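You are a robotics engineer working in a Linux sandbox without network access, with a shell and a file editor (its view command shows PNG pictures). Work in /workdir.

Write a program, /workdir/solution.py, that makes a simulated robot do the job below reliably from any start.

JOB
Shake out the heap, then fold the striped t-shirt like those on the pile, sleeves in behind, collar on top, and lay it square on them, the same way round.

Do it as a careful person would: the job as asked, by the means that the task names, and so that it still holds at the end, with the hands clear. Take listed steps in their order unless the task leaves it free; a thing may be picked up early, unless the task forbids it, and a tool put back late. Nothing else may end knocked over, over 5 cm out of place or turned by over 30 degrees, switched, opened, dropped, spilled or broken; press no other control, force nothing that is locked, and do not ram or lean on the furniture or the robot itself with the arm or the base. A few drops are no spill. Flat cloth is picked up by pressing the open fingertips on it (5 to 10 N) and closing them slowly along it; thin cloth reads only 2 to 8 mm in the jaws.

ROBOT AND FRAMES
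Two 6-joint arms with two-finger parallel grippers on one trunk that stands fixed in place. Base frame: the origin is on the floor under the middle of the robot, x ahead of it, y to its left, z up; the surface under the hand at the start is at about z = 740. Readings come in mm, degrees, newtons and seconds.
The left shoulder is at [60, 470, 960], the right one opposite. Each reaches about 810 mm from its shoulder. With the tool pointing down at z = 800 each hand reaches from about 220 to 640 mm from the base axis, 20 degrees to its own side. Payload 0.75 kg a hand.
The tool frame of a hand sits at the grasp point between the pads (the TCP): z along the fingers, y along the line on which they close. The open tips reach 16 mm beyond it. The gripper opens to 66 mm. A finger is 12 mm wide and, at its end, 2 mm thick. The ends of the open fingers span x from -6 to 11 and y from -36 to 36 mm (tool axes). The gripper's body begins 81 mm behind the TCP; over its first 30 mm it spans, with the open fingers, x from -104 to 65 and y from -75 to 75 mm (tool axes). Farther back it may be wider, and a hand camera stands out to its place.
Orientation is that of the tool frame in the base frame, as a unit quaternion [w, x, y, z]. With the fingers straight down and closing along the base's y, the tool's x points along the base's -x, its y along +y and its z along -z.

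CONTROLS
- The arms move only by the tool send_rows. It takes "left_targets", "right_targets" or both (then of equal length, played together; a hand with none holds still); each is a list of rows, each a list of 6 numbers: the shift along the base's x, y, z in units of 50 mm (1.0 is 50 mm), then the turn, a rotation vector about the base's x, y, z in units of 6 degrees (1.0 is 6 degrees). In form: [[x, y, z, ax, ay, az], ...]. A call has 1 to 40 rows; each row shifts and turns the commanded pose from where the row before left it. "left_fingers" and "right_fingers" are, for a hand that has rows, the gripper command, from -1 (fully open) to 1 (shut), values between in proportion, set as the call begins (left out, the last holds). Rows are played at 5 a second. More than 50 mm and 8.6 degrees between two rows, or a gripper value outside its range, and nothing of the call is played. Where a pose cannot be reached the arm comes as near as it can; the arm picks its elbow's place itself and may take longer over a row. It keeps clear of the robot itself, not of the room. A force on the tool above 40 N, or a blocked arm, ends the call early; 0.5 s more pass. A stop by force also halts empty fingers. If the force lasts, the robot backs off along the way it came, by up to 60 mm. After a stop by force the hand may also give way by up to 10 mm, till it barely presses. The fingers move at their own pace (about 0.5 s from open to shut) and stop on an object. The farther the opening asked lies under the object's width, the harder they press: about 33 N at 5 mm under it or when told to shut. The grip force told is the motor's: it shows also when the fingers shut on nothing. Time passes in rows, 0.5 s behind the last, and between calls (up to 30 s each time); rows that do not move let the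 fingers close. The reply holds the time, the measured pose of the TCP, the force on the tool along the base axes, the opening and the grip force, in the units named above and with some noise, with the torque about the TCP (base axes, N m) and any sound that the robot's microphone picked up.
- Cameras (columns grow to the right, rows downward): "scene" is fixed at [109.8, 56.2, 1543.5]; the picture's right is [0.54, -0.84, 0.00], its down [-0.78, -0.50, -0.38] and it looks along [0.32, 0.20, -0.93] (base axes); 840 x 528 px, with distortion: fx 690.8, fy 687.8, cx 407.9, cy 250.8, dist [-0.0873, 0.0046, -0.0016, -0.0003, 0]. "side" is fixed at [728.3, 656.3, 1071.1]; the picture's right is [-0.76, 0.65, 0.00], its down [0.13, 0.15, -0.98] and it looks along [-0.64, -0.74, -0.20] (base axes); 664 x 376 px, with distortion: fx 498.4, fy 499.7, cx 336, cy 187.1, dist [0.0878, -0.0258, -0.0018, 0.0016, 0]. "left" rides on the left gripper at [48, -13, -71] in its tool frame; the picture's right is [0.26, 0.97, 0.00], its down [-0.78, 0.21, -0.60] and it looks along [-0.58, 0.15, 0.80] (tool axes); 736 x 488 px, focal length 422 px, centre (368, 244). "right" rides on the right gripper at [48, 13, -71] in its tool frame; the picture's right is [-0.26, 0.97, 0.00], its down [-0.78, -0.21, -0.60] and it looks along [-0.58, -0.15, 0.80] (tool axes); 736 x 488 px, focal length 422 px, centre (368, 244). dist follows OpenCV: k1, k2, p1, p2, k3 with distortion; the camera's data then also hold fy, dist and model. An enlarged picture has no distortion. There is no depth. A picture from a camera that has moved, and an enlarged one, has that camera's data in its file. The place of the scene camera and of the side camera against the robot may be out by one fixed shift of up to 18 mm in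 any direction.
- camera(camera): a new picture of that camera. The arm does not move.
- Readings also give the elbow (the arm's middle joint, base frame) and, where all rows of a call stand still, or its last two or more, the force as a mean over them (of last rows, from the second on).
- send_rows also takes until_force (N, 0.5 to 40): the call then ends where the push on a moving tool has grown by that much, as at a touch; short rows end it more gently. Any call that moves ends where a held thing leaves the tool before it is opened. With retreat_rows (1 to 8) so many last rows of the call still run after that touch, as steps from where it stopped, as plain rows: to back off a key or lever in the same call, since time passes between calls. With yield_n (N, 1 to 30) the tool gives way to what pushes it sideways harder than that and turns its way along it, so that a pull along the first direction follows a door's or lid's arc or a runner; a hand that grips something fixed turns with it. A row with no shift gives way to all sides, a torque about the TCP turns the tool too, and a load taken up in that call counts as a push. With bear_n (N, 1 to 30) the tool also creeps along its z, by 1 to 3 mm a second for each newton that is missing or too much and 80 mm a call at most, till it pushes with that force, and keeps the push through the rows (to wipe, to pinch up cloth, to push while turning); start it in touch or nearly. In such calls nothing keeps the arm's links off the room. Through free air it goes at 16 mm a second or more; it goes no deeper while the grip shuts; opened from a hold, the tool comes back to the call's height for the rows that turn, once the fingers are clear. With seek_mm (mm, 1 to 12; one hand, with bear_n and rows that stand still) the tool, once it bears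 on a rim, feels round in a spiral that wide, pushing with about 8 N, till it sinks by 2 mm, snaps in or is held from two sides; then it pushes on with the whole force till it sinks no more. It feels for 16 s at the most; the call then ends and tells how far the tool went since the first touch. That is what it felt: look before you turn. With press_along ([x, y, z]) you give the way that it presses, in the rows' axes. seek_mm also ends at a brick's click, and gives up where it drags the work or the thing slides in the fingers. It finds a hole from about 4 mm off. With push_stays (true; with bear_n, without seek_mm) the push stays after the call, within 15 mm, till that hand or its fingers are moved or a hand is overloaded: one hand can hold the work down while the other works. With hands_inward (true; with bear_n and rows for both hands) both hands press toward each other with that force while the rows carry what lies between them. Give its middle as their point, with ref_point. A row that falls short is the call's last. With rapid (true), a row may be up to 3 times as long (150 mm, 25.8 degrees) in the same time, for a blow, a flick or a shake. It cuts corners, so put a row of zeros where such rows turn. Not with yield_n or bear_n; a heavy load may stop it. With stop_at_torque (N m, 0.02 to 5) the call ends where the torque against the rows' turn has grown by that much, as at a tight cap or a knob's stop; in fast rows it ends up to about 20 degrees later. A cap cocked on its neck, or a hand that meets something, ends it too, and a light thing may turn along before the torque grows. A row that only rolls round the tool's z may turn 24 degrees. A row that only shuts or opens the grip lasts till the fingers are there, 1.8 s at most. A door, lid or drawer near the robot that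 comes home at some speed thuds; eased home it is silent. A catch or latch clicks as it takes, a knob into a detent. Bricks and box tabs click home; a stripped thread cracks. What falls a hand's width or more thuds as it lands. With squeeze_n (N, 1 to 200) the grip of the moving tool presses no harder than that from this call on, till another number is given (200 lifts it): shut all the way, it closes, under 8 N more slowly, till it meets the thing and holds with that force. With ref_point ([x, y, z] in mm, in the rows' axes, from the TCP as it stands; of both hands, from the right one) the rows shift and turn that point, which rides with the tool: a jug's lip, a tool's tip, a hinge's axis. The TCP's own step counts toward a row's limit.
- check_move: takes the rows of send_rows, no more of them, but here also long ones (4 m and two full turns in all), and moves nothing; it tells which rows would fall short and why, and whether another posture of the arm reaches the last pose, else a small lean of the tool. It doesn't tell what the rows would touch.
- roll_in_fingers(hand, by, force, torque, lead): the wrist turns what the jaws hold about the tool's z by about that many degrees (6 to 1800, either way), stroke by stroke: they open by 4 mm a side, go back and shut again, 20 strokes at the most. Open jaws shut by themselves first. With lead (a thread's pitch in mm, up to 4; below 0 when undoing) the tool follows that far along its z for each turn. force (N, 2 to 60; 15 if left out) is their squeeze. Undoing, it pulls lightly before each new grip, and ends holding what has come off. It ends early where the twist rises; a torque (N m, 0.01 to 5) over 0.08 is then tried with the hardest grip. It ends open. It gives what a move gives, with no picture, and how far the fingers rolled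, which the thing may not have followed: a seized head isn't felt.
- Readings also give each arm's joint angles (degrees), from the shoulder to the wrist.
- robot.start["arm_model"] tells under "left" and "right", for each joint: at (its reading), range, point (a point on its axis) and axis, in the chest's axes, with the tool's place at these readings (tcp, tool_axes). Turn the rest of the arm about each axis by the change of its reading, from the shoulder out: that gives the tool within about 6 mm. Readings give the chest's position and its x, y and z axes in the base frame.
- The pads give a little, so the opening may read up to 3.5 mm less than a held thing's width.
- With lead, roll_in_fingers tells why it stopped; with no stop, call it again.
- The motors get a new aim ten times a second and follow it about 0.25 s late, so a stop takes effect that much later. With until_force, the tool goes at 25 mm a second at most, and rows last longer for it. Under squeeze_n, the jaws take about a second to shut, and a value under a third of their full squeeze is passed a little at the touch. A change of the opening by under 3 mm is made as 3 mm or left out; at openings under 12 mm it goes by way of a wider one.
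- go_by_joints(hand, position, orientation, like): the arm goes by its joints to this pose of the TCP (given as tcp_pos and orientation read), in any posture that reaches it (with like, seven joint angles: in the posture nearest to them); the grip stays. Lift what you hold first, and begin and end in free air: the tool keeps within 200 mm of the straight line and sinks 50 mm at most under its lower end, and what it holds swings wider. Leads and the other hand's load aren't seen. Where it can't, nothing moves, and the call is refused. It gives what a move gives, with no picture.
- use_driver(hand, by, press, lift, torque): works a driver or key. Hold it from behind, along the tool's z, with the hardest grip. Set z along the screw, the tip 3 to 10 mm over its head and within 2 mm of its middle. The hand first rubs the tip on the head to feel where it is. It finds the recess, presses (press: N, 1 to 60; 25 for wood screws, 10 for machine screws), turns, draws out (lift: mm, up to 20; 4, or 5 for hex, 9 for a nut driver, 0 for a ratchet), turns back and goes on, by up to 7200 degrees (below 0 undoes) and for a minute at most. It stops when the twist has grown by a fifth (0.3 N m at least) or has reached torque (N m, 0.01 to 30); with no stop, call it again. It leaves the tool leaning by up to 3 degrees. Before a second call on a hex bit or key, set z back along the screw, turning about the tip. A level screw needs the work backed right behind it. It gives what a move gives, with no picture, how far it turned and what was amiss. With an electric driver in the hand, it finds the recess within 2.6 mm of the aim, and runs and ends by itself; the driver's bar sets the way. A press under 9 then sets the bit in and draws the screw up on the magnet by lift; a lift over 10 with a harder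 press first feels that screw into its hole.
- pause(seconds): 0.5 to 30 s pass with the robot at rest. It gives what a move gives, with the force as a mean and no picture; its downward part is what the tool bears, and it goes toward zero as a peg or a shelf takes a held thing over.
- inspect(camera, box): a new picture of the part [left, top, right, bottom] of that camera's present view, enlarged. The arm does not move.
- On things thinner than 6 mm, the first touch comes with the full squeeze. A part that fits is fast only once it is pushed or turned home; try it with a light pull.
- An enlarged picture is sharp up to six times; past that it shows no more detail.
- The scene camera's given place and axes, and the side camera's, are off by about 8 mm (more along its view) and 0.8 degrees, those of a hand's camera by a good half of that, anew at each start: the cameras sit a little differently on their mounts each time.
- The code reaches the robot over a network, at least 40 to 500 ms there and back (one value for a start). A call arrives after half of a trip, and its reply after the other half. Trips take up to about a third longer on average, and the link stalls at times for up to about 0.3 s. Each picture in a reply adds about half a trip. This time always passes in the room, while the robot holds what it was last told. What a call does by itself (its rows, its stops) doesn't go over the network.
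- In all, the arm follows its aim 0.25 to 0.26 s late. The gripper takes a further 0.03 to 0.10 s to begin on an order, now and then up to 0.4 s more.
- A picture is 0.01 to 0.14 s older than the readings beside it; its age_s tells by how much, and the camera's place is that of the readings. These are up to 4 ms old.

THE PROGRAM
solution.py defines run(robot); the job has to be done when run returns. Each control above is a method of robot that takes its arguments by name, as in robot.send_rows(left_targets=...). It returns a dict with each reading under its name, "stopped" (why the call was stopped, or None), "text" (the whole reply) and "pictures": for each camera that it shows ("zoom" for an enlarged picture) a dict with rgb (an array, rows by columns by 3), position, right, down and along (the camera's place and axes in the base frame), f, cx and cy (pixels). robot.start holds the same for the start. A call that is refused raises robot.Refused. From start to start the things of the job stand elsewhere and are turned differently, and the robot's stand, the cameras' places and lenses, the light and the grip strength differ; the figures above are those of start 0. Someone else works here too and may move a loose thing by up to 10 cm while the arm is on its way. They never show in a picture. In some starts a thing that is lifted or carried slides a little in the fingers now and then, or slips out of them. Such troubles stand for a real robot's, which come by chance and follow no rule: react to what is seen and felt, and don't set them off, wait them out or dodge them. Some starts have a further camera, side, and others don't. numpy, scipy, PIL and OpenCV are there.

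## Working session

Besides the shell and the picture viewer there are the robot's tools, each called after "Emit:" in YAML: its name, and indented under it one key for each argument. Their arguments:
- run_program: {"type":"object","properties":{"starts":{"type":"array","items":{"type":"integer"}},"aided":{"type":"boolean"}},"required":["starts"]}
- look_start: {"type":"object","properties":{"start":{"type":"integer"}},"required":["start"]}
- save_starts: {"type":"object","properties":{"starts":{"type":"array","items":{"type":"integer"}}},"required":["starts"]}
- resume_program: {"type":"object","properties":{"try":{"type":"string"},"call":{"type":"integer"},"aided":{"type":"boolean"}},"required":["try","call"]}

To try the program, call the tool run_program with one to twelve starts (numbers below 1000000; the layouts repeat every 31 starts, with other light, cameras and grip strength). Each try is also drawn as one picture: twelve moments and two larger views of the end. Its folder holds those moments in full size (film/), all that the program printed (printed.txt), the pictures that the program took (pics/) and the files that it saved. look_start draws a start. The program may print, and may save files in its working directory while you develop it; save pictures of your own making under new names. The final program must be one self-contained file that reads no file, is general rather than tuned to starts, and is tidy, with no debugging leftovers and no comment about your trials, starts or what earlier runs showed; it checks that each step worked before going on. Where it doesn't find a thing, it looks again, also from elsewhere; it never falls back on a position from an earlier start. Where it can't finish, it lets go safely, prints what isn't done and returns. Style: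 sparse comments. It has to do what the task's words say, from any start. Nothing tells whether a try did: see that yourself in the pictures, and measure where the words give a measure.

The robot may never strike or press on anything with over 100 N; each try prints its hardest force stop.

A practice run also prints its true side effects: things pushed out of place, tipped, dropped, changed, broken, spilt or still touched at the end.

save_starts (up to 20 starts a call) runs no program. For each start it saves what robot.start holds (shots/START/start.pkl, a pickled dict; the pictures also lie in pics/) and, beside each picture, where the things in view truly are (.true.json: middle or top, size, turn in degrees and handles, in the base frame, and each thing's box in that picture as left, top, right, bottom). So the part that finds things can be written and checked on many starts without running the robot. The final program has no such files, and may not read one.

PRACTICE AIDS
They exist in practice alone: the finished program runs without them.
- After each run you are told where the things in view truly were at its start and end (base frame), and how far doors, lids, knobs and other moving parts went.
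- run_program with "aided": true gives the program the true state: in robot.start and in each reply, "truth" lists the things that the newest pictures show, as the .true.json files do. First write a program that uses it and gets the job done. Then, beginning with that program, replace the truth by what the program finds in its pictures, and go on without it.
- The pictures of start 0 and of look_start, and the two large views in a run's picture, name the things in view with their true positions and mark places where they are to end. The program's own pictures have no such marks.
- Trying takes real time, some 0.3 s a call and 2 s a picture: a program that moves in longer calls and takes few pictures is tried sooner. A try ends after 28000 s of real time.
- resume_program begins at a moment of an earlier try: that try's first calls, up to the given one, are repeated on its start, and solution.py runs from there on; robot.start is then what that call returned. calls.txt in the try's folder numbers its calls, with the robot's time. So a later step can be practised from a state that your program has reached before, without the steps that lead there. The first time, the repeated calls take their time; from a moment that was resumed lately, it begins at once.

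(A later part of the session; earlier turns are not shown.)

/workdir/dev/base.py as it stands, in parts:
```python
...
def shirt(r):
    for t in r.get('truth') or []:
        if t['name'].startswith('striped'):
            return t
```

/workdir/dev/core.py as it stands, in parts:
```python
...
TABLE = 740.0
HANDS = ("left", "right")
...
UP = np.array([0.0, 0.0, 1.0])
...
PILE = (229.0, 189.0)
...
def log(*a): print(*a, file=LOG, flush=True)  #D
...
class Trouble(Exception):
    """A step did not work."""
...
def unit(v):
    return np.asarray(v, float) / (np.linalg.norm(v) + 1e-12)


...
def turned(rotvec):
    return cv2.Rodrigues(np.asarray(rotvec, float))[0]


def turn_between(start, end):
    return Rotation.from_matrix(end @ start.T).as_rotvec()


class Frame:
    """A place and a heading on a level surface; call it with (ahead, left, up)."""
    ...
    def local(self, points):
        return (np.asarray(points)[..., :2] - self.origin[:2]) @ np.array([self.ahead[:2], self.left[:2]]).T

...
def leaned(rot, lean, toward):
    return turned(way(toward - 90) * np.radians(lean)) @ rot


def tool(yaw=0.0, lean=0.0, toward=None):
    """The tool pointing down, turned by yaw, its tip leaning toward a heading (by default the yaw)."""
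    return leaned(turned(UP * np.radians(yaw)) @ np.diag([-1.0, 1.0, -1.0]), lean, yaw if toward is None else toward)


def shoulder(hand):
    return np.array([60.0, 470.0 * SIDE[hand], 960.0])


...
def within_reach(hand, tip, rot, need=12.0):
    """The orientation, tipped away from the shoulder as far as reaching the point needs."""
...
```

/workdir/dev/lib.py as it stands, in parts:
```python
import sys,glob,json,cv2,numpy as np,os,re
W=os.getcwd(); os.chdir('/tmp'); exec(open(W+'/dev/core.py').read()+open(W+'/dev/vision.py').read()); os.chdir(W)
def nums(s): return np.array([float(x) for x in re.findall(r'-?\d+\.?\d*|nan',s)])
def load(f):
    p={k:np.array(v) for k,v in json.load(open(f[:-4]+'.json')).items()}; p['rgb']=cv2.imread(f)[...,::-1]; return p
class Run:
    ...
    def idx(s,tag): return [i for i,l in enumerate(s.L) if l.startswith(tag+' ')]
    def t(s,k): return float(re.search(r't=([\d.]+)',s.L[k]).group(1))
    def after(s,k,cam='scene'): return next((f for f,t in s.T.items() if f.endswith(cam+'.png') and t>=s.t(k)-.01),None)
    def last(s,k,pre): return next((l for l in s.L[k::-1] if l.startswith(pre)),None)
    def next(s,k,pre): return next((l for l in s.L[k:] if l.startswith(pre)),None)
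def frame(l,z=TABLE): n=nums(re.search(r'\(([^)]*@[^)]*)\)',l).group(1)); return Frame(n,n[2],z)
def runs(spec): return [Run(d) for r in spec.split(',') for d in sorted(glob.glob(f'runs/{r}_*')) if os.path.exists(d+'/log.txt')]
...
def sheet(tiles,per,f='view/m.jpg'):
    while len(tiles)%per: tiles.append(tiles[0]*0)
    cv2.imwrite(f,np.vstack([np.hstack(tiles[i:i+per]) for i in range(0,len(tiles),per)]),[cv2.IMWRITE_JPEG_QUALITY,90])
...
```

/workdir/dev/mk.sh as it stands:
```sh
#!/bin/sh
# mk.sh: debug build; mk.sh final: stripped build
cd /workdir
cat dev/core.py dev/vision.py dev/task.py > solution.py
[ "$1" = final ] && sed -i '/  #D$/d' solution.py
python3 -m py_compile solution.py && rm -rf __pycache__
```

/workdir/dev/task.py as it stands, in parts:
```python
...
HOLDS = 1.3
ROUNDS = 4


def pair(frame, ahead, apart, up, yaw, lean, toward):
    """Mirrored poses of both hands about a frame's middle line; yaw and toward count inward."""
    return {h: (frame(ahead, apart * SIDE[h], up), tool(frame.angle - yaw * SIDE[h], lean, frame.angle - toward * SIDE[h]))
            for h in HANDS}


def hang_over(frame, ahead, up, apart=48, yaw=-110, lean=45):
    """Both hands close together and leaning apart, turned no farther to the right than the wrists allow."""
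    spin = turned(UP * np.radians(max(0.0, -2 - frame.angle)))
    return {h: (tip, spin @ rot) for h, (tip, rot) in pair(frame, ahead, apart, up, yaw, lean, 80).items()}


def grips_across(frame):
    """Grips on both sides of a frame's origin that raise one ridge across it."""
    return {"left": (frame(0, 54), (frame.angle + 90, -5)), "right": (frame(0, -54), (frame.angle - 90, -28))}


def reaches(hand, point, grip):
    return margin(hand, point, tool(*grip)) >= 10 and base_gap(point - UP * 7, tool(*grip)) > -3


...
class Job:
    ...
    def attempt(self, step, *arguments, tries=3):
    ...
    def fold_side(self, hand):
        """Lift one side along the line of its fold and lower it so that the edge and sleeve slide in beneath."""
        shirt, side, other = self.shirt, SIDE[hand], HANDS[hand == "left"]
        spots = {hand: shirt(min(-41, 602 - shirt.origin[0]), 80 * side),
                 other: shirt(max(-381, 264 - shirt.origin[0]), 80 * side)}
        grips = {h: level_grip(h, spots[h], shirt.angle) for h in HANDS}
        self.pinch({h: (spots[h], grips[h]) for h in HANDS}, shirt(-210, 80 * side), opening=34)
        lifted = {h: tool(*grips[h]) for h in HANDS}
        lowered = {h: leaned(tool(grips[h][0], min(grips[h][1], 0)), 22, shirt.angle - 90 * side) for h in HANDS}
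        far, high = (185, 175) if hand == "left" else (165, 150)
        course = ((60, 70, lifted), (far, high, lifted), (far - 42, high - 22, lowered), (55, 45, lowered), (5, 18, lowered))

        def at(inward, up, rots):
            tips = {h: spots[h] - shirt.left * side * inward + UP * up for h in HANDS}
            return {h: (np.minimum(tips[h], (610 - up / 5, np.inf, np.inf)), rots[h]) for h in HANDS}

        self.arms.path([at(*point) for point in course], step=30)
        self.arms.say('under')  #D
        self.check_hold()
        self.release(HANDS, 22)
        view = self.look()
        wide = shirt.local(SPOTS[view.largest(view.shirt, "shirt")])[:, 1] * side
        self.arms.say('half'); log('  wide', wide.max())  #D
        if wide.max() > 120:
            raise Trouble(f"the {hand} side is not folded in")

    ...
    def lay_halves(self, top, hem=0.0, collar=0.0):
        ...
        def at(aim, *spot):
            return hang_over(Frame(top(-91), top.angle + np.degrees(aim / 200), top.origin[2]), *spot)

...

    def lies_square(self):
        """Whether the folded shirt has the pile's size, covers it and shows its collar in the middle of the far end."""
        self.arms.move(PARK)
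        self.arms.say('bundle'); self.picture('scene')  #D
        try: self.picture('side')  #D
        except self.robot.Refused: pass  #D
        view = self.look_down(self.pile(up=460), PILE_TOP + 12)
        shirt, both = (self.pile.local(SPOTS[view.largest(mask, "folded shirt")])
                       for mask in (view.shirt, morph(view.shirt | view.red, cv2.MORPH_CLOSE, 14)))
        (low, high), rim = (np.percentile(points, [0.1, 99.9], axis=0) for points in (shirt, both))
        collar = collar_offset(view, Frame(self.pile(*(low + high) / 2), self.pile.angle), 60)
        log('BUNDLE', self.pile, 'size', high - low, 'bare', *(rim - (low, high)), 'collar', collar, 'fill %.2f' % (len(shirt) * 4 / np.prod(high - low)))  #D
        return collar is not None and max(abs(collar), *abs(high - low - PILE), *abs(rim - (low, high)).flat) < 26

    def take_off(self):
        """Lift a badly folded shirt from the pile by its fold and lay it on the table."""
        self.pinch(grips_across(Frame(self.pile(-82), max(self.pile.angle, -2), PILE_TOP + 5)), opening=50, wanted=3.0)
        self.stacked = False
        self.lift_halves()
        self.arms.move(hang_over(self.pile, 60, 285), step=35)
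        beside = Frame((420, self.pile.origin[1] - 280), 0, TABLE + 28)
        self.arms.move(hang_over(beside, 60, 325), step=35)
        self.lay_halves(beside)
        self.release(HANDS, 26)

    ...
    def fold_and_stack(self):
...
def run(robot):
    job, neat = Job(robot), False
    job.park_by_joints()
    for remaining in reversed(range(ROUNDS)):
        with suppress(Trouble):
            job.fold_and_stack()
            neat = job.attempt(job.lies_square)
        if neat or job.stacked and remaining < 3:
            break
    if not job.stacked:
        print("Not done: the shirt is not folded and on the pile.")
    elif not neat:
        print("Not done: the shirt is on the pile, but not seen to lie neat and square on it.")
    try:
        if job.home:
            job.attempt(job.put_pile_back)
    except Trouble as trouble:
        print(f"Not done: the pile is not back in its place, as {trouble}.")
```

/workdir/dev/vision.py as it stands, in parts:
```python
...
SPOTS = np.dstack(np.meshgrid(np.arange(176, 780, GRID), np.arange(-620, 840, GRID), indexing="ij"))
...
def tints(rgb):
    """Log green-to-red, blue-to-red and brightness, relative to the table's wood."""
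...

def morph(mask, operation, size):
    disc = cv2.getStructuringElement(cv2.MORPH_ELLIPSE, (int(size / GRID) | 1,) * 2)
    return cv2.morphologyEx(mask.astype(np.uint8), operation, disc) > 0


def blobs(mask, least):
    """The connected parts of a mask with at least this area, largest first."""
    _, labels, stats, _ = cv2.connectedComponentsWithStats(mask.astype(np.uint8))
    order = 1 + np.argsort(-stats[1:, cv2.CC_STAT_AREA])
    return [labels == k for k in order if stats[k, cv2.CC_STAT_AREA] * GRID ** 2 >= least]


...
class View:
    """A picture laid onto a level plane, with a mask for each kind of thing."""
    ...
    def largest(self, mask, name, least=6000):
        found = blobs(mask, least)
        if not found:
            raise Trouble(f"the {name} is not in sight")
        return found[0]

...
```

View /workdir/view/m.jpg

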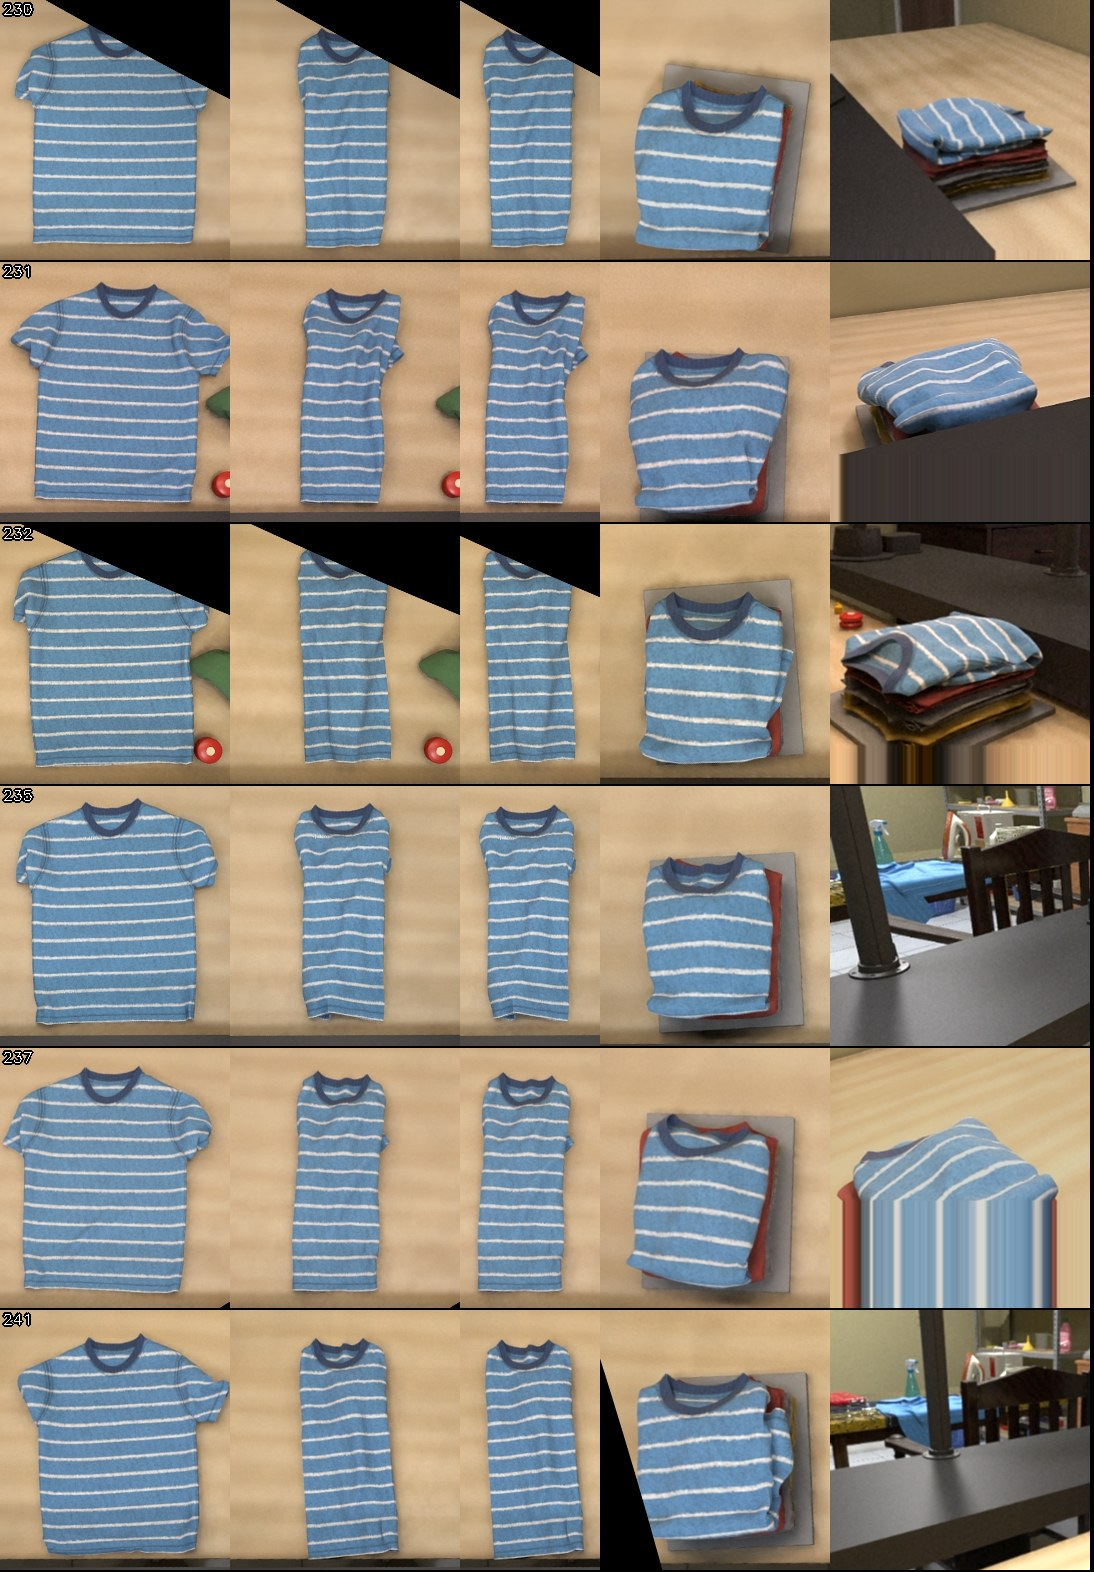

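```bash
cd /workdir; python3 - <<'E'
exec(open('dev/lib.py').read())
for r in runs('023,024,025,026,027,028,029'):
    out=[]
    ks=r.idx('strip')
    if not ks: continue
    def tr(k):
        for l in r.L[k+1:k+3]:
            if l.startswith('    hem'): return nums(l)
    k=ks[0]; n=tr(k); o=r.last(k,'  outline')
    if n is None: continue
    fr=frame(o); P=n[:15].reshape(5,3); a=fr.local(P)[:,1]
    s=f"{r.name} strip hemL {a[0]:4.0f} hemR {a[1]:4.0f} slvR {a[2]:4.0f} slvL {a[3]:4.0f}"
    kb=r.idx('bundle')
    if kb and tr(kb[0]) is not None:
        n=tr(kb[0]); P=n[:15].reshape(5,3); pl=r.last(kb[0],'  pile'); 
        try:
            fr=frame(pl); a=fr.local(P)[:,1]; s+=f" | bundle hemL {a[0]:4.0f} hemR {a[1]:4.0f} slvR {a[2]:4.0f} slvL {a[3]:4.0f}"
        except Exception: pass
    print(s)
E
```

```text
023 10 strip hemL   19 hemR  -72 slvR  -86 slvL   33 | bundle hemL   11 hemR  -62 slvR  -22 slvL  -30
023 13 strip hemL    4 hemR  -28 slvR  -42 slvL   45 | bundle hemL   33 hemR  -47 slvR   -7 slvL   26
023 17 strip hemL   16 hemR   -1 slvR  -81 slvL   39 | bundle hemL   21 hemR  -36 slvR  -25 slvL    5
023 2 strip hemL   28 hemR  -34 slvR  -57 slvL   51 | bundle hemL   23 hemR  -42 slvR  -19 slvL   38
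023 20 strip hemL   11 hemR  -13 slvR  -46 slvL   33 | bundle hemL    6 hemR  -54 slvR  -15 slvL   18
023 21 strip hemL    6 hemR  -23 slvR -100 slvL   52 | bundle hemL    8 hemR  -26 slvR  -55 slvL    2
023 22 strip hemL   12 hemR  -38 slvR  -73 slvL   24 | bundle hemL   22 hemR  -33 slvR    5 slvL   19
023 28 strip hemL   19 hemR  -26 slvR  -54 slvL   63 | bundle hemL   14 hemR  -22 slvR    4 slvL   22
023 5 strip hemL    4 hemR  -22 slvR  -75 slvL   42 | bundle hemL    1 hemR  -32 slvR   -7 slvL   26
023 6 strip hemL   30 hemR  -19 slvR  -71 slvL   51 | bundle hemL   25 hemR  -40 slvR  -24 slvL   14
023 8 strip hemL   -3 hemR  -21 slvR  -89 slvL   62 | bundle hemL   19 hemR  -40 slvR   -5 slvL   16
023 9 strip hemL   30 hemR  -72 slvR  -91 slvL   32 | bundle hemL   29 hemR  -44 slvR  -88 slvL    5
024 124 strip hemL   25 hemR  -41 slvR   -6 slvL   49 | bundle hemL    3 hemR  -35 slvR   -8 slvL   17
024 125 strip hemL   -2 hemR  -37 slvR -115 slvL   43 | bundle hemL  -19 hemR  -52 slvR  -32 slvL   -1
024 128 strip hemL   10 hemR  -20 slvR -102 slvL   46 | bundle hemL  -10 hemR  -65 slvR  -23 slvL   12
024 131 strip hemL   -6 hemR  -29 slvR  -72 slvL   30 | bundle hemL    8 hemR  -45 slvR  -48 slvL   12
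024 136 strip hemL   33 hemR  -38 slvR  -91 slvL   53 | bundle hemL   15 hemR  -48 slvR    0 slvL   36
024 138 strip hemL  -14 hemR  -42 slvR  -64 slvL   40 | bundle hemL   26 hemR  -58 slvR  -41 slvL   31
024 139 strip hemL    7 hemR  -41 slvR  -88 slvL   66 | bundle hemL    2 hemR  -62 slvR   -7 slvL    5
024 150 strip hemL   15 hemR   -8 slvR -101 slvL   68
024 18 strip hemL   18 hemR  -11 slvR  -58 slvL   53 | bundle hemL   -5 hemR  -49 slvR  -22 slvL   31
024 34 strip hemL    4 hemR  -46 slvR  -99 slvL   52
026 104 strip hemL   63 hemR   -3 slvR  -32 slvL   69 | bundle hemL   11 hemR  -30 slvR    8 slvL   25
026 125 strip hemL   15 hemR  -30 slvR  -98 slvL   50 | bundle hemL   12 hemR  -59 slvR  -38 slvL   -5
026 135 strip hemL    7 hemR    8 slvR  -46 slvL   48 | bundle hemL   11 hemR  -41 slvR  -28 slvL   12
026 136 strip hemL   16 hemR  -36 slvR  -95 slvL   36
026 138 strip hemL   29 hemR  -52 slvR  -64 slvL   12 | bundle hemL   33 hemR  -96 slvR  -40 slvL   -1
026 139 strip hemL   43 hemR  -60 slvR  -75 slvL   33 | bundle hemL    3 hemR  -66 slvR  -19 slvL   23
026 150 strip hemL  -13 hemR  -16 slvR  -99 slvL   47 | bundle hemL   12 hemR  -26 slvR -108 slvL    6
026 23 strip hemL   13 hemR  -36 slvR  -78 slvL   39 | bundle hemL    3 hemR  -90 slvR   24 slvL   16
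026 29 strip hemL   45 hemR  -25 slvR  -20 slvL   91 | bundle hemL    9 hemR  -30 slvR    2 slvL   36
026 33 strip hemL   36 hemR  -53 slvR  -83 slvL   43 | bundle hemL   62 hemR  -85 slvR  -24 slvL    5
026 34 strip hemL   39 hemR  -32 slvR  -70 slvL   59
027 125 strip hemL  -17 hemR  -15 slvR -102 slvL   73 | bundle hemL   -7 hemR  -34 slvR  -36 slvL  -34
027 136 strip hemL   37 hemR  -38 slvR -104 slvL   12 | bundle hemL   14 hemR  -87 slvR  -12 slvL   12
027 138 strip hemL   -2 hemR   11 slvR  -55 slvL   38
027 139 strip hemL   25 hemR  -29 slvR  -59 slvL   49 | bundle hemL   25 hemR  -69 slvR  -13 slvL   47
027 143 strip hemL   24 hemR  -55 slvR  -58 slvL   52
027 23 strip hemL   17 hemR  -54 slvR  -78 slvL   46
027 33 strip hemL   34 hemR  -41 slvR  -82 slvL   54
027 34 strip hemL    6 hemR  -28 slvR  -71 slvL   87 | bundle hemL   -3 hemR  -49 slvR   13 slvL   43
027 47 strip hemL    5 hemR  -22 slvR  -47 slvL   44
027 61 strip hemL   10 hemR  -11 slvR  -29 slvL   39 | bundle hemL   32 hemR  -18 slvR   -4 slvL    9
028 125 strip hemL   17 hemR  -10 slvR  -50 slvL   17
029 151 strip hemL   -9 hemR  -11 slvR  -82 slvL  -15
029 152 strip hemL   15 hemR  -47 slvR  -41 slvL   -5 | bundle hemL   14 hemR  -34 slvR  -14 slvL   10
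029 153 strip hemL   56 hemR   -2 slvR  -50 slvL   26 | bundle hemL   34 hemR  -22 slvR  -45 slvL   -9
029 154 strip hemL   17 hemR  -30 slvR  -46 slvL  -14 | bundle hemL   15 hemR  -61 slvR   -7 slvL    8
029 155 strip hemL    4 hemR  -32 slvR   -4 slvL  -26 | bundle hemL   30 hemR  -35 slvR    9 slvL  -14
029 156 strip hemL    2 hemR  -20 slvR  -63 slvL  -14 | bundle hemL    7 hemR  -79 slvR  -47 slvL    8
029 158 strip hemL   41 hemR  -37 slvR  -78 slvL  -22 | bundle hemL   43 hemR  -21 slvR    2 slvL   -1
029 166 strip hemL   20 hemR  -24 slvR  -68 slvL   -4 | bundle hemL   27 hemR  -55 slvR  -74 slvL   -6
029 176 strip hemL   25 hemR  -19 slvR  -56 slvL  -29 | bundle hemL   13 hemR  -33 slvR   -6 slvL   15
029 177 strip hemL   41 hemR  -24 slvR  -44 slvL   46 | bundle hemL   21 hemR  -31 slvR    2 slvL   13
```

```bash
cd /workdir; cat > dev/pale.py <<'E'
exec(open('dev/lib.py').read())
rows=[]
for r in runs('030,031,032'):
    for f in r.T:
        if f.endswith('side.png'): continue
        p=load(f)
        try: t=tints(p['rgb'])
        except Trouble: continue
        g,b,l=np.moveaxis(t[::2,::2],2,0); d=(g>0.15)&(b>0.55)&(l>-1)
        rows.append((np.median(b[d]) if d.any() else 9,d.mean(),f))
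rows.sort()
for cam in ('scene','left','right'):
    v=np.array([m for m,a,f in rows if f.endswith(cam+'.png') and a>0.02]); print(cam,len(v),np.round(np.percentile(v,[0,2,5,25,50,75,100])*100))
for m,a,f in [x for x in rows if x[1]>0.015][:22]: print(f"{m:.2f} {a:.3f} {f}")
low=[x for x in rows if x[1]>0.015][:12]
sheet([cv2.resize(cv2.imread(f),(330,219)) for m,a,f in low],4)
E
python3 dev/pale.py
```

```text
scene 661 [62. 63. 70. 87. 89. 92. 95.]
left 261 [65. 73. 75. 81. 84. 86. 94.]
right 138 [71. 73. 74. 79. 83. 86. 95.]
0.62 0.026 runs/032_start234/pics/007_scene.png
0.62 0.026 runs/032_start234/pics/005_scene.png
0.62 0.041 runs/032_start234/pics/310_scene.png
0.62 0.039 runs/032_start234/pics/257_scene.png
0.62 0.041 runs/032_start234/pics/317_scene.png
0.62 0.041 runs/032_start234/pics/303_scene.png
0.62 0.041 runs/032_start234/pics/292_scene.png
0.63 0.048 runs/032_start234/pics/102_scene.png
0.63 0.042 runs/032_start234/pics/273_scene.png
0.63 0.043 runs/032_start234/pics/234_scene.png
0.63 0.042 runs/032_start234/pics/208_scene.png
0.63 0.043 runs/032_start234/pics/236_scene.png
0.63 0.043 runs/032_start234/pics/224_scene.png
0.63 0.042 runs/032_start234/pics/190_scene.png
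0.63 0.042 runs/032_start234/pics/192_scene.png
0.63 0.042 runs/032_start234/pics/126_scene.png
0.63 0.042 runs/032_start234/pics/128_scene.png
0.65 0.068 runs/032_start234/pics/065_scene.png
0.65 0.068 runs/032_start234/pics/067_scene.png
0.65 0.068 runs/032_start234/pics/069_scene.png
0.65 0.047 runs/032_start234/pics/097_scene.png
0.65 0.062 runs/032_start234/pics/105_left.png
```

View /workdir/view/m.jpg

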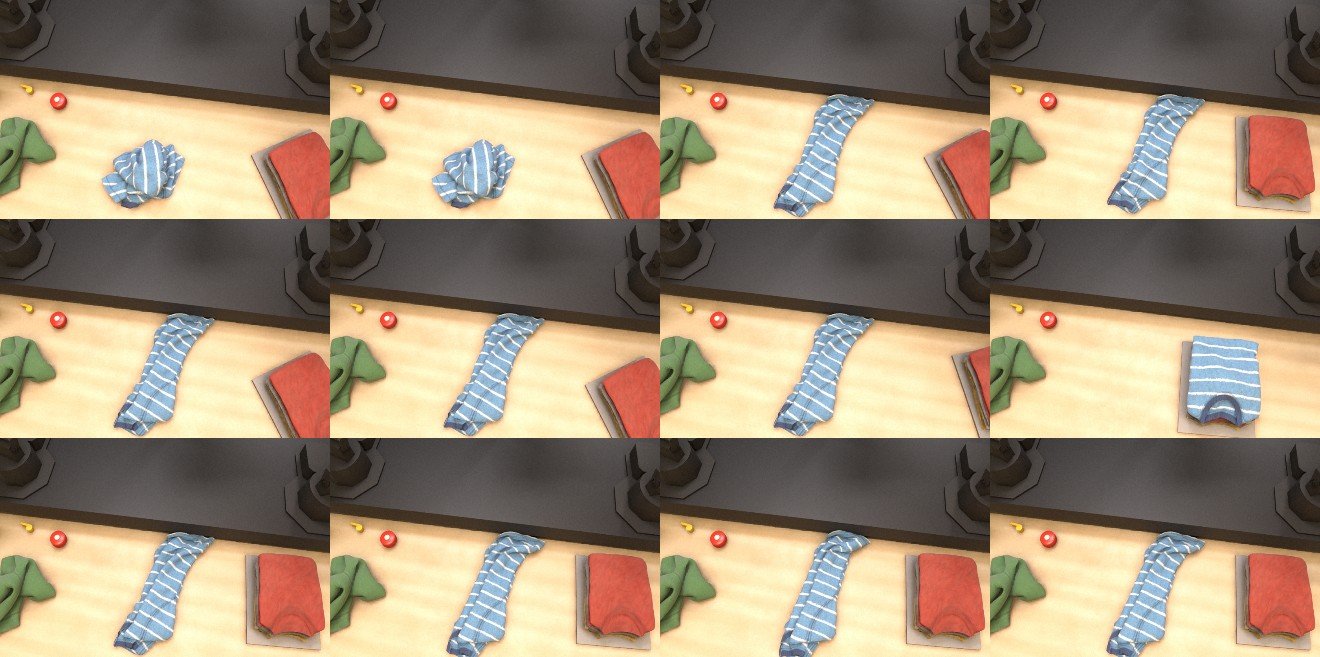

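```bash
cd /workdir; cat > dev/pale2.py <<'E'
exec(open('dev/lib.py').read())
def parts(rgb,top):
    level = np.log(cv2.GaussianBlur(rgb.astype(np.float32), (0, 0), 0.8) + 4)
    tint = np.dstack([level[..., 1] - level[..., 0], level[..., 2] - level[..., 0], level.mean(axis=2)])
    some = tint[::4, ::4].reshape(-1, 3); R=rgb[::4,::4,0].ravel()
    ok=(some[:, 0] > -0.5) & (some[:, 0] < 0) & (some[:, 1] < some[:, 0] - 0.07) & (some[:, 2] > 4.2)
    warm=some[ok]; R=R[ok]; br=warm[:,2]>=np.median(warm[:,2]); ref=np.median(warm[br],axis=0)
    out=[f"R {np.median(R[br]):.0f} ref {np.round(ref[:2]*100)}"]
    for lo,hi in ((235,250),(200,235),(150,200),(80,150)):
        k=(R>=lo)&(R<hi); out.append(f"{lo}:{k.sum()} {np.round(np.median(warm[k],axis=0)[:2]*100) if k.any() else ''}")
    t=tint-ref; g,b,l=np.moveaxis(t,2,0); d=(g>0.05)&(b>0.35)&(l>-1)
    out.append(f"shirt p75 {np.percentile(b[d],75):.2f} g {np.percentile(g[d],75):.2f} l {np.median(l[d]):.2f}")
    return ' | '.join(out)
for s,run in ((234,'032'),(210,'031'),(209,'031'),(237,'032'),(230,'032'),(241,'032')):
    r=Run(f'runs/{run}_start{s}'); k=r.idx('bundle')[0]
    for f in (r.after(r.idx('second')[0]),r.after(k,'left'),next(f for f in r.T if f.endswith('left.png'))): print(s,f[-13:],parts(load(f)['rgb'],0))
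E
python3 dev/pale2.py
```

```text
234 044_scene.png R 255 ref [ -7. -31.] | 235:697 [-19. -47.] | 200:1240 [-21. -54.] | 150:719 [-23. -58.] | 80:397 [-20. -47.] | shirt p75 0.67 g 0.29 l -0.18
234 /105_left.png R 255 ref [ -8. -34.] | 235:341 [-25. -53.] | 200:761 [-26. -60.] | 150:207 [-28. -64.] | 80:1266 [-22. -40.] | shirt p75 0.67 g 0.26 l -0.23
234 /009_left.png R 255 ref [-13. -40.] | 235:883 [-25. -54.] | 200:1395 [-26. -60.] | 150:562 [-25. -57.] | 80:805 [-28. -59.] | shirt p75 0.80 g 0.34 l -0.55
210 052_scene.png R 255 ref [-11. -35.] | 235:956 [-17. -42.] | 200:1106 [-18. -45.] | 150:740 [-17. -43.] | 80:851 [-13. -45.] | shirt p75 0.76 g 0.36 l -0.20
210 /101_left.png R 244 ref [-12. -34.] | 235:6038 [-13. -36.] | 200:1511 [-17. -42.] | 150:293 [-18. -42.] | 80:642 [-15. -30.] | shirt p75 0.78 g 0.38 l -0.28Traceback (most recent call last):
  File "/workdir/dev/pale2.py", line 16, in <module>
    for f in (r.after(r.idx('second')[0]),r.after(k,'left'),next(f for f in r.T if f.endswith('left.png'))): print(s,f[-13:],parts(load(f)['rgb'],0))
                                                                                                                             ~~~~~^^^^^^^^^^^^^^^^^^
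  File "/workdir/dev/pale2.py", line 12, in parts
    out.append(f"shirt p75 {np.percentile(b[d],75):.2f} g {np.percentile(g[d],75):.2f} l {np.median(l[d]):.2f}")
                            ~~~~~~~~~~~~~^^^^^^^^^
    return _quantile_unchecked(
        a, q, axis, out, overwrite_input, method, keepdims, weights)
    return _ureduce(a,
                    func=_quantile_ureduce_func,
    ...<5 lines>...
                    overwrite_input=overwrite_input,
                    method=method)
    r = func(a, **kwargs)
    result = _quantile(arr,
                       quantiles=q,
    ...<2 lines>...
                       out=out,
                       weights=wgt)
    slices_having_nans = np.isnan(arr[-1, ...])
                                  ~~~^^^^^^^^^
IndexError: index -1 is out of bounds for axis 0 with size 0
```

```bash
cd /workdir; cp dev/vision.py dev/vision_032.py; python3 - <<'E'
v=open('dev/vision.py').read()
a=v[v.index("    some = tint[::4, ::4]"):v.index("def morph")]
b='''    some, red = tint[::4, ::4].reshape(-1, 3), rgb[::4, ::4, 0].ravel()
    wood = (some[:, 0] > -0.5) & (some[:, 0] < 0) & (some[:, 1] < some[:, 0] - 0.07) & (some[:, 2] > 4.2)
    if wood.sum() < 200:
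        raise Trouble("the table does not show in the picture")

    def typical(chosen):
        return np.median(some[chosen & (some[:, 2] >= np.median(some[chosen, 2]))], axis=0)

    sound = wood & (red <= max(240, np.percentile(red[wood], 4)))  # overexposed wood looks too pale
    return tint - (*typical(sound)[:2], typical(wood)[2])


'''
v=v.replace(a,b)
open('dev/vision.py','w').write(v)
E
cat > dev/cmpv.py <<'E'
exec(open('dev/lib.py').read())
old={}; os.chdir('/tmp'); exec(open(W+'/dev/core.py').read()+open(W+'/dev/vision_032.py').read(),old); os.chdir(W)
for r in runs(sys.argv[1]):
    out=[]
    ks=r.idx('bundle'); k2=r.idx('second')
    for f,z in ([(r.after(k2[0]),746)] if k2 else [])+([(r.after(ks[0],'left'),823),(r.after(r.idx('placed')[0]),829)] if ks else []):
        p=load(f); a=old['View'](p,z); b=View(p,z)
        def st(v):
            m=v.largest(v.shirt,'s',1000); n=blobs(v.navy,300); 
            return m.sum()*4//100, (np.ptp(SPOTS[n[0]][:,1]) if n else 0), v.red.sum()*4//100
        m=b.largest(b.shirt,'s',1000)
        out.append("%d/%d n%d/%d r%d/%d l%.2f %.2f"%(*np.array([st(a),st(b)]).T.ravel(),np.median(b.light[m]),np.percentile(b.light[m],2)))
    print(r.name,*out,sep=' | ')
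E
python3 dev/cmpv.py 031,032
```

```text
031 200 | 1347/1347 n118/118 r449/449 l-0.20 -0.69 | 400/400 n108/108 r2/2 l-0.23 -0.78 | 319/319 n100/100 r26/26 l-0.21 -0.88
031 201 | 1039/1039 n0/0 r463/463 l-0.21 -0.40 | 399/401 n114/114 r16/16 l-0.22 -0.85 | 373/373 n112/112 r20/20 l-0.26 -0.95
031 204 | 1299/1299 n118/118 r303/303 l-0.20 -0.72 | 350/350 n104/104 r0/0 l-0.28 -0.84 | 302/302 n82/82 r19/19 l-0.18 -0.75
031 205 | 1360/1360 n118/118 r450/450 l-0.20 -0.70 | 391/393 n106/108 r0/0 l-0.22 -0.79 | 296/296 n76/76 r15/15 l-0.20 -0.93
031 209 | 1462/1462 n122/122 r472/472 l-0.23 -0.74 | 368/370 n98/98 r4/3 l-0.26 -0.77 | 330/330 n108/108 r47/47 l-0.23 -0.85
031 210 | 1259/1269 n78/78 r232/229 l-0.20 -0.49 | 409/412 n112/114 r10/10 l-0.26 -0.79 | 359/369 n106/112 r35/32 l-0.24 -0.84
031 212 | 1387/1387 n116/116 r438/438 l-0.22 -0.71 | 406/406 n116/116 r11/11 l-0.23 -0.77 | 337/337 n110/110 r20/20 l-0.21 -0.75
031 213 | 1330/1330 n122/122 r434/434 l-0.21 -0.73 | 352/352 n112/112 r0/0 l-0.25 -0.77 | 320/320 n108/108 r33/33 l-0.21 -0.85
031 217 | 1330/1330 n118/118 r434/434 l-0.22 -0.72
031 220 | 1323/1323 n120/120 r97/97 l-0.22 -0.71 | 416/418 n114/114 r0/0 l-0.22 -0.83 | 325/325 n118/118 r27/27 l-0.29 -0.87
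031 221
031 224 | 1205/1205 n124/124 r25/25 l-0.23 -0.73
032 230 | 1285/1285 n96/96 r464/464 l-0.23 -0.51 | 376/378 n116/116 r0/0 l-0.24 -0.80 | 344/344 n116/116 r23/23 l-0.21 -0.79
032 231 | 1399/1399 n120/120 r165/165 l-0.23 -0.71 | 400/400 n118/118 r2/2 l-0.23 -0.80 | 346/346 n116/116 r14/14 l-0.22 -0.79
032 232 | 1280/1280 n90/90 r474/474 l-0.22 -0.46 | 358/358 n116/116 r20/20 l-0.24 -0.81 | 358/358 n120/120 r26/26 l-0.25 -0.86
032 233 | 1397/1397 n118/118 r464/464 l-0.23 -0.72 | 367/367 n114/114 r1/1 l-0.29 -0.76 | 314/314 n104/104 r43/43 l-0.25 -0.84
032 234 | 1027/1060 n0/0 r365/358 l-0.17 -0.32 | 312/368 n0/102 r0/0 l-0.22 -0.71 | 321/343 n58/108 r26/21 l-0.19 -0.79
032 235 | 1418/1418 n118/118 r465/465 l-0.21 -0.69 | 330/330 n110/110 r6/6 l-0.24 -0.82 | 293/293 n78/78 r41/41 l-0.23 -0.88
032 236 | 1370/1370 n118/118 r427/427 l-0.21 -0.70 | 391/391 n116/116 r1/1 l-0.27 -0.77 | 310/310 n80/80 r32/32 l-0.22 -0.92
032 237 | 1413/1413 n120/120 r447/447 l-0.21 -0.69 | 320/320 n78/78 r14/14 l-0.23 -0.76 | 286/286 n112/112 r45/45 l-0.23 -0.90
032 238 | 1353/1353 n116/116 r411/411 l-0.21 -0.69 | 389/389 n118/118 r0/0 l-0.30 -0.90 | 328/328 n66/66 r23/23 l-0.25 -0.94
032 239 | 1358/1358 n122/122 r452/452 l-0.21 -0.73 | 372/372 n120/120 r0/0 l-0.23 -0.81 | 335/335 n116/116 r42/42 l-0.22 -0.84
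032 240 | 1387/1387 n124/124 r409/409 l-0.22 -0.71 | 382/382 n100/100 r7/7 l-0.24 -0.81 | 320/320 n102/102 r45/45 l-0.24 -0.83
032 241 | 1362/1362 n120/120 r174/174 l-0.23 -0.70 | 391/391 n116/116 r0/0 l-0.27 -0.85 | 296/296 n118/118 r32/32 l-0.27 -0.85
```

```bash
cd /workdir; cat > dev/ik.py <<'E'
import pickle,os,numpy as np
W=os.getcwd(); os.chdir('/tmp'); exec(open(W+'/dev/core.py').read()+open(W+'/dev/vision.py').read()+open(W+'/dev/task.py').read()); os.chdir(W)
from scipy.optimize import least_squares
S=pickle.load(open('shots/0/start.pkl','rb')); M=S['arm_model']
def joints(h): return M[h]['joints']
def fk(h,q):
    R=np.eye(3); t=np.zeros(3)
    for j,a in zip(joints(h),q):
        r=turned(np.array(j['axis'])*np.radians(a-j['at'])); p=np.array(j['point']); t=t+R@(p-r@p); R=R@r
    A=R@np.array(M[h]['tool_axes']).T
    return R@np.array(M[h]['tcp'])+t+(0,0,960)+A[:,2]*16,A
def ik(h,tip,rot,q0):
    free=[i for i,j in enumerate(joints(h)) if j['range'][1]-j['range'][0]>1]
    def f(x):
        q=np.array(q0,float); q[free]=x; p,A=fk(h,q); return np.r_[p-tip,turn_between(A,rot)*300,(x-np.array(q0)[free])*0.002]
    s=least_squares(f,np.array(q0,float)[free]); q=np.array(q0,float); q[free]=s.x; return q
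if __name__=='__main__':
    print([ (j['at'],j['range']) for j in joints('right')])
    for ang,px,py in ((-8,318,223),(0,340,240),(8,350,225)):
      for extra in (0,15):
        q=np.array([j['at'] for j in joints('right')]); prev=(fk('right',q)); out=[]
        mid=Frame((405,-10),ang/2); top=Frame((px,py),ang,811); fr=Frame(top(-85),ang,811)
        P=[(mid(0,-54),tool(mid.angle-90,-28))]+[x['right'] for x in (hang_over(mid,30,70,54,-90,20),hang_over(mid,50,335),hang_over(fr,206,280),hang_over(fr,206,208),hang_over(fr,98,88),hang_over(fr,38,45,54,-95,36),hang_over(fr,0,22,57,-85,30))]
        for i,(tip,rot) in enumerate(P):
            if i: rot=leaned(rot,extra,max(ang,-2)+80)
            for s in np.linspace(.2,1,5):
                t=prev[0]+(tip-prev[0])*s; r=within_reach('right',t,turned(turn_between(prev[1],rot)*s)@prev[1]); q=ik('right',t,r,q)
            prev=(tip,rot); out.append("%4.0f %3.0f %4.0f"%tuple(q[4:]))
        print(ang,extra,' |'.join(out))
E
python3 -c "
import pickle; M=pickle.load(open('/workdir/shots/0/start.pkl','rb'))['arm_model']; print(M.keys(), M['right'].keys() if hasattr(M['right'],'keys') else M['right'])" | cut -c1-300; python3 dev/ik.py
```

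```text
dict_keys(['left', 'right']) dict_keys(['at', 'range', 'point', 'axis', 'slides', 'tcp', 'tool_axes'])Traceback (most recent call last):
  File "/workdir/dev/ik.py", line 18, in <module>
    print([ (j['at'],j['range']) for j in joints('right')])
                                          ~~~~~~^^^^^^^^^
  File "/workdir/dev/ik.py", line 5, in joints
    def joints(h): return M[h]['joints']
                          ~~~~^^^^^^^^^^
KeyError: 'joints'
```

```bash
cd /workdir; sed -i "s/^def joints(h).*/def joints(h): return [dict(zip(('at','range','point','axis'),x)) for x in zip(*[M[h][k] for k in ('at','range','point','axis')])]/" dev/ik.py; python3 dev/ik.py; python3 - <<'E'
exec(open('/workdir/dev/ik.py').read().split("if __name__")[0])
print(fk('right',M['right']['at']), S['right_tcp_pos'], S['right_joint angles'])
E
```

```text
[(64.0, [-175.0, 175.0]), (40.76, [-104.0, 70.0]), (0.0, [0.0, 0.0]), (32.03, [2.0, 178.0]), (0.03, [-175.0, 175.0]), (107.99, [-105.0, 126.0]), (63.86, [-175.0, 175.0])]
-8 0   41  30  103 |  16  44  125 |  34  58  138 |  20  41  163 |  21  44  161 |  18  32  166 |   7  38  164 |   2  45  161
-8 15   41  30  103 |  46  30   95 |  59  46  114 |  30  42  155 |  36  38  147 |  73  13  110 |  30  12  141 |   8  16  155
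0 0   41  33   99 |  17  46  122 |  35  60  136 |  29  19  153 |  29  23  152 |  19  41  163 |  10  44  158 |   5  48  155
0 15   41  33   99 |  46  32   93 |  59  49  114 |  44  19  141 |  44  25  140 |  58  19  124 |  35  17  133 |  18  20  142
8 0   40  36   96 |  18  48  118 |  37  64  132 |  51  11  128 |  42  19  136 |  28  48  149 |  20  45  141 |  14  46  138
8 15   40  36   96 |  45  37   91 |  59  54  113 |  68  14  116 |  60  21  122 |  63  30  114 |  53  25  108 |  41  24  111
(array([ 290.,    2., 1021.]), array([[-1., -0., -0.],
       [-0.,  1., -0.],
       [ 0., -0., -1.]])) [290.1, 1.7, 1037.5] [64.0, 40.8, 0.0, 32.0, 0.0, 108.0, 63.9]
```

```bash
cd /workdir; cp dev/task.py dev/task_032.py; python3 - <<'E'
t=open('dev/task.py').read()
def rep(a,b):
    global t
    assert t.count(a)==1,(t.count(a),a)
    t=t.replace(a,b)
rep('''    """Both hands close together and leaning apart, turned no farther to the right than the wrists allow."""
    spin = turned(UP * np.radians(max(0.0, -2 - frame.angle)))
    return {h: (tip, spin @ rot) for h, (tip, rot) in pair(frame, ahead, apart, up, yaw, lean, 80).items()}
''','''    """Both hands close together and leaning apart, turned no farther to the right than the wrists allow.

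    The lean keeps the hanging sides folded in; the right hand, which pinches with a lean already, gets more of it.
    """
    spin = turned(UP * np.radians(max(0.0, -2 - frame.angle)))
    leans = {"left": lean, "right": lean + np.interp(up, [45, 200], [0, 14])}
    return {h: (tip, spin @ rot) for h in HANDS for tip, rot in [pair(frame, ahead, apart, up, yaw, leans[h], 80)[h]]}
''')
rep("Frame(top(-91), top.angle","Frame(top(-85), top.angle")
rep("other: shirt(max(-381, 264 - shirt.origin[0]), 80 * side)}","other: shirt(max(-381, 264 - shirt.origin[0]), 80 if hand == \"left\" else -78)}")
rep('''            return {h: (np.minimum(tips[h], (610 - up / 5, np.inf, np.inf)), rots[h]) for h in HANDS}
''','''            return {h: (no_farther(h, np.minimum(tips[h], (610 - up / 5, np.inf, np.inf)), 795), rots[h]) for h in HANDS}
''')
rep('''def reaches(hand, point, grip):''','''def no_farther(hand, tip, reach):
    out = tip - shoulder(hand)
    return tip - unit(out * (1, 1, 0)) * max(0.0, np.linalg.norm(out) - reach)


def reaches(hand, point, grip):''')
rep("Frame((420, self.pile.origin[1] - 280), 0, TABLE + 28)","Frame((465, self.pile.origin[1] - 285), 0, TABLE + 28)")
rep('''    def lies_square(self):
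        """Whether the folded shirt has the pile's size, covers it and shows its collar in the middle of the far end."""''','''    def misfit(self):
        """By how much the folded shirt misses the pile's size, leaves it bare or has its collar off the middle."""''')
rep('''        return collar is not None and max(abs(collar), *abs(high - low - PILE), *abs(rim - (low, high)).flat) < 26
''','''        return np.inf if collar is None else max(abs(collar), *abs(high - low - PILE), *abs(rim - (low, high)).flat)
''')
rep('''    job, neat = Job(robot), False
''','''    job, misfit = Job(robot), None
''')
rep('''            job.fold_and_stack()
            neat = job.attempt(job.lies_square)
        if neat or job.stacked and remaining < 3:
            break
''','''            misfit = None
            job.fold_and_stack()
            misfit = job.attempt(job.misfit)
        if job.stacked and (misfit is None or misfit < REFOLD or remaining < ROUNDS - 2):
            break
''')
rep('''    elif not neat:''','''    elif misfit is None or misfit > NEAT:''')
rep("ROUNDS = 4\n","NEAT, REFOLD = 25.0, 32.0\nROUNDS = 4\n")
open('dev/task.py','w').write(t)
E
tail -22 dev/task.py; dev/mk.sh; grep -n lies_square dev/fake2.py; python3 dev/fake2.py 0 1 2>&1 | cut -c1-200 | head -20
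```

```text
        self.attempt(self.stack, tries=2)


def run(robot):
    job, misfit = Job(robot), None
    job.park_by_joints()
    for remaining in reversed(range(ROUNDS)):
        with suppress(Trouble):
            misfit = None
            job.fold_and_stack()
            misfit = job.attempt(job.misfit)
        if job.stacked and (misfit is None or misfit < REFOLD or remaining < ROUNDS - 2):
            break
    if not job.stacked:
        print("Not done: the shirt is not folded and on the pile.")
    elif misfit is None or misfit > NEAT:
        print("Not done: the shirt is on the pile, but not seen to lie neat and square on it.")
    try:
        if job.home:
            job.attempt(job.put_pile_back)
    except Trouble as trouble:
        print(f"Not done: the pile is not back in its place, as {trouble}.")
0 calls 70 t 176 (392,506 @6.0) [(401,476 @-2.9), (354,207 @2.3), (393,501 @10.7)]
1 calls 70 t 170 (331,319 @-22.0) [(339,380 @-4.0), (334,216 @0.7), (333,319 @-16.4)]
```

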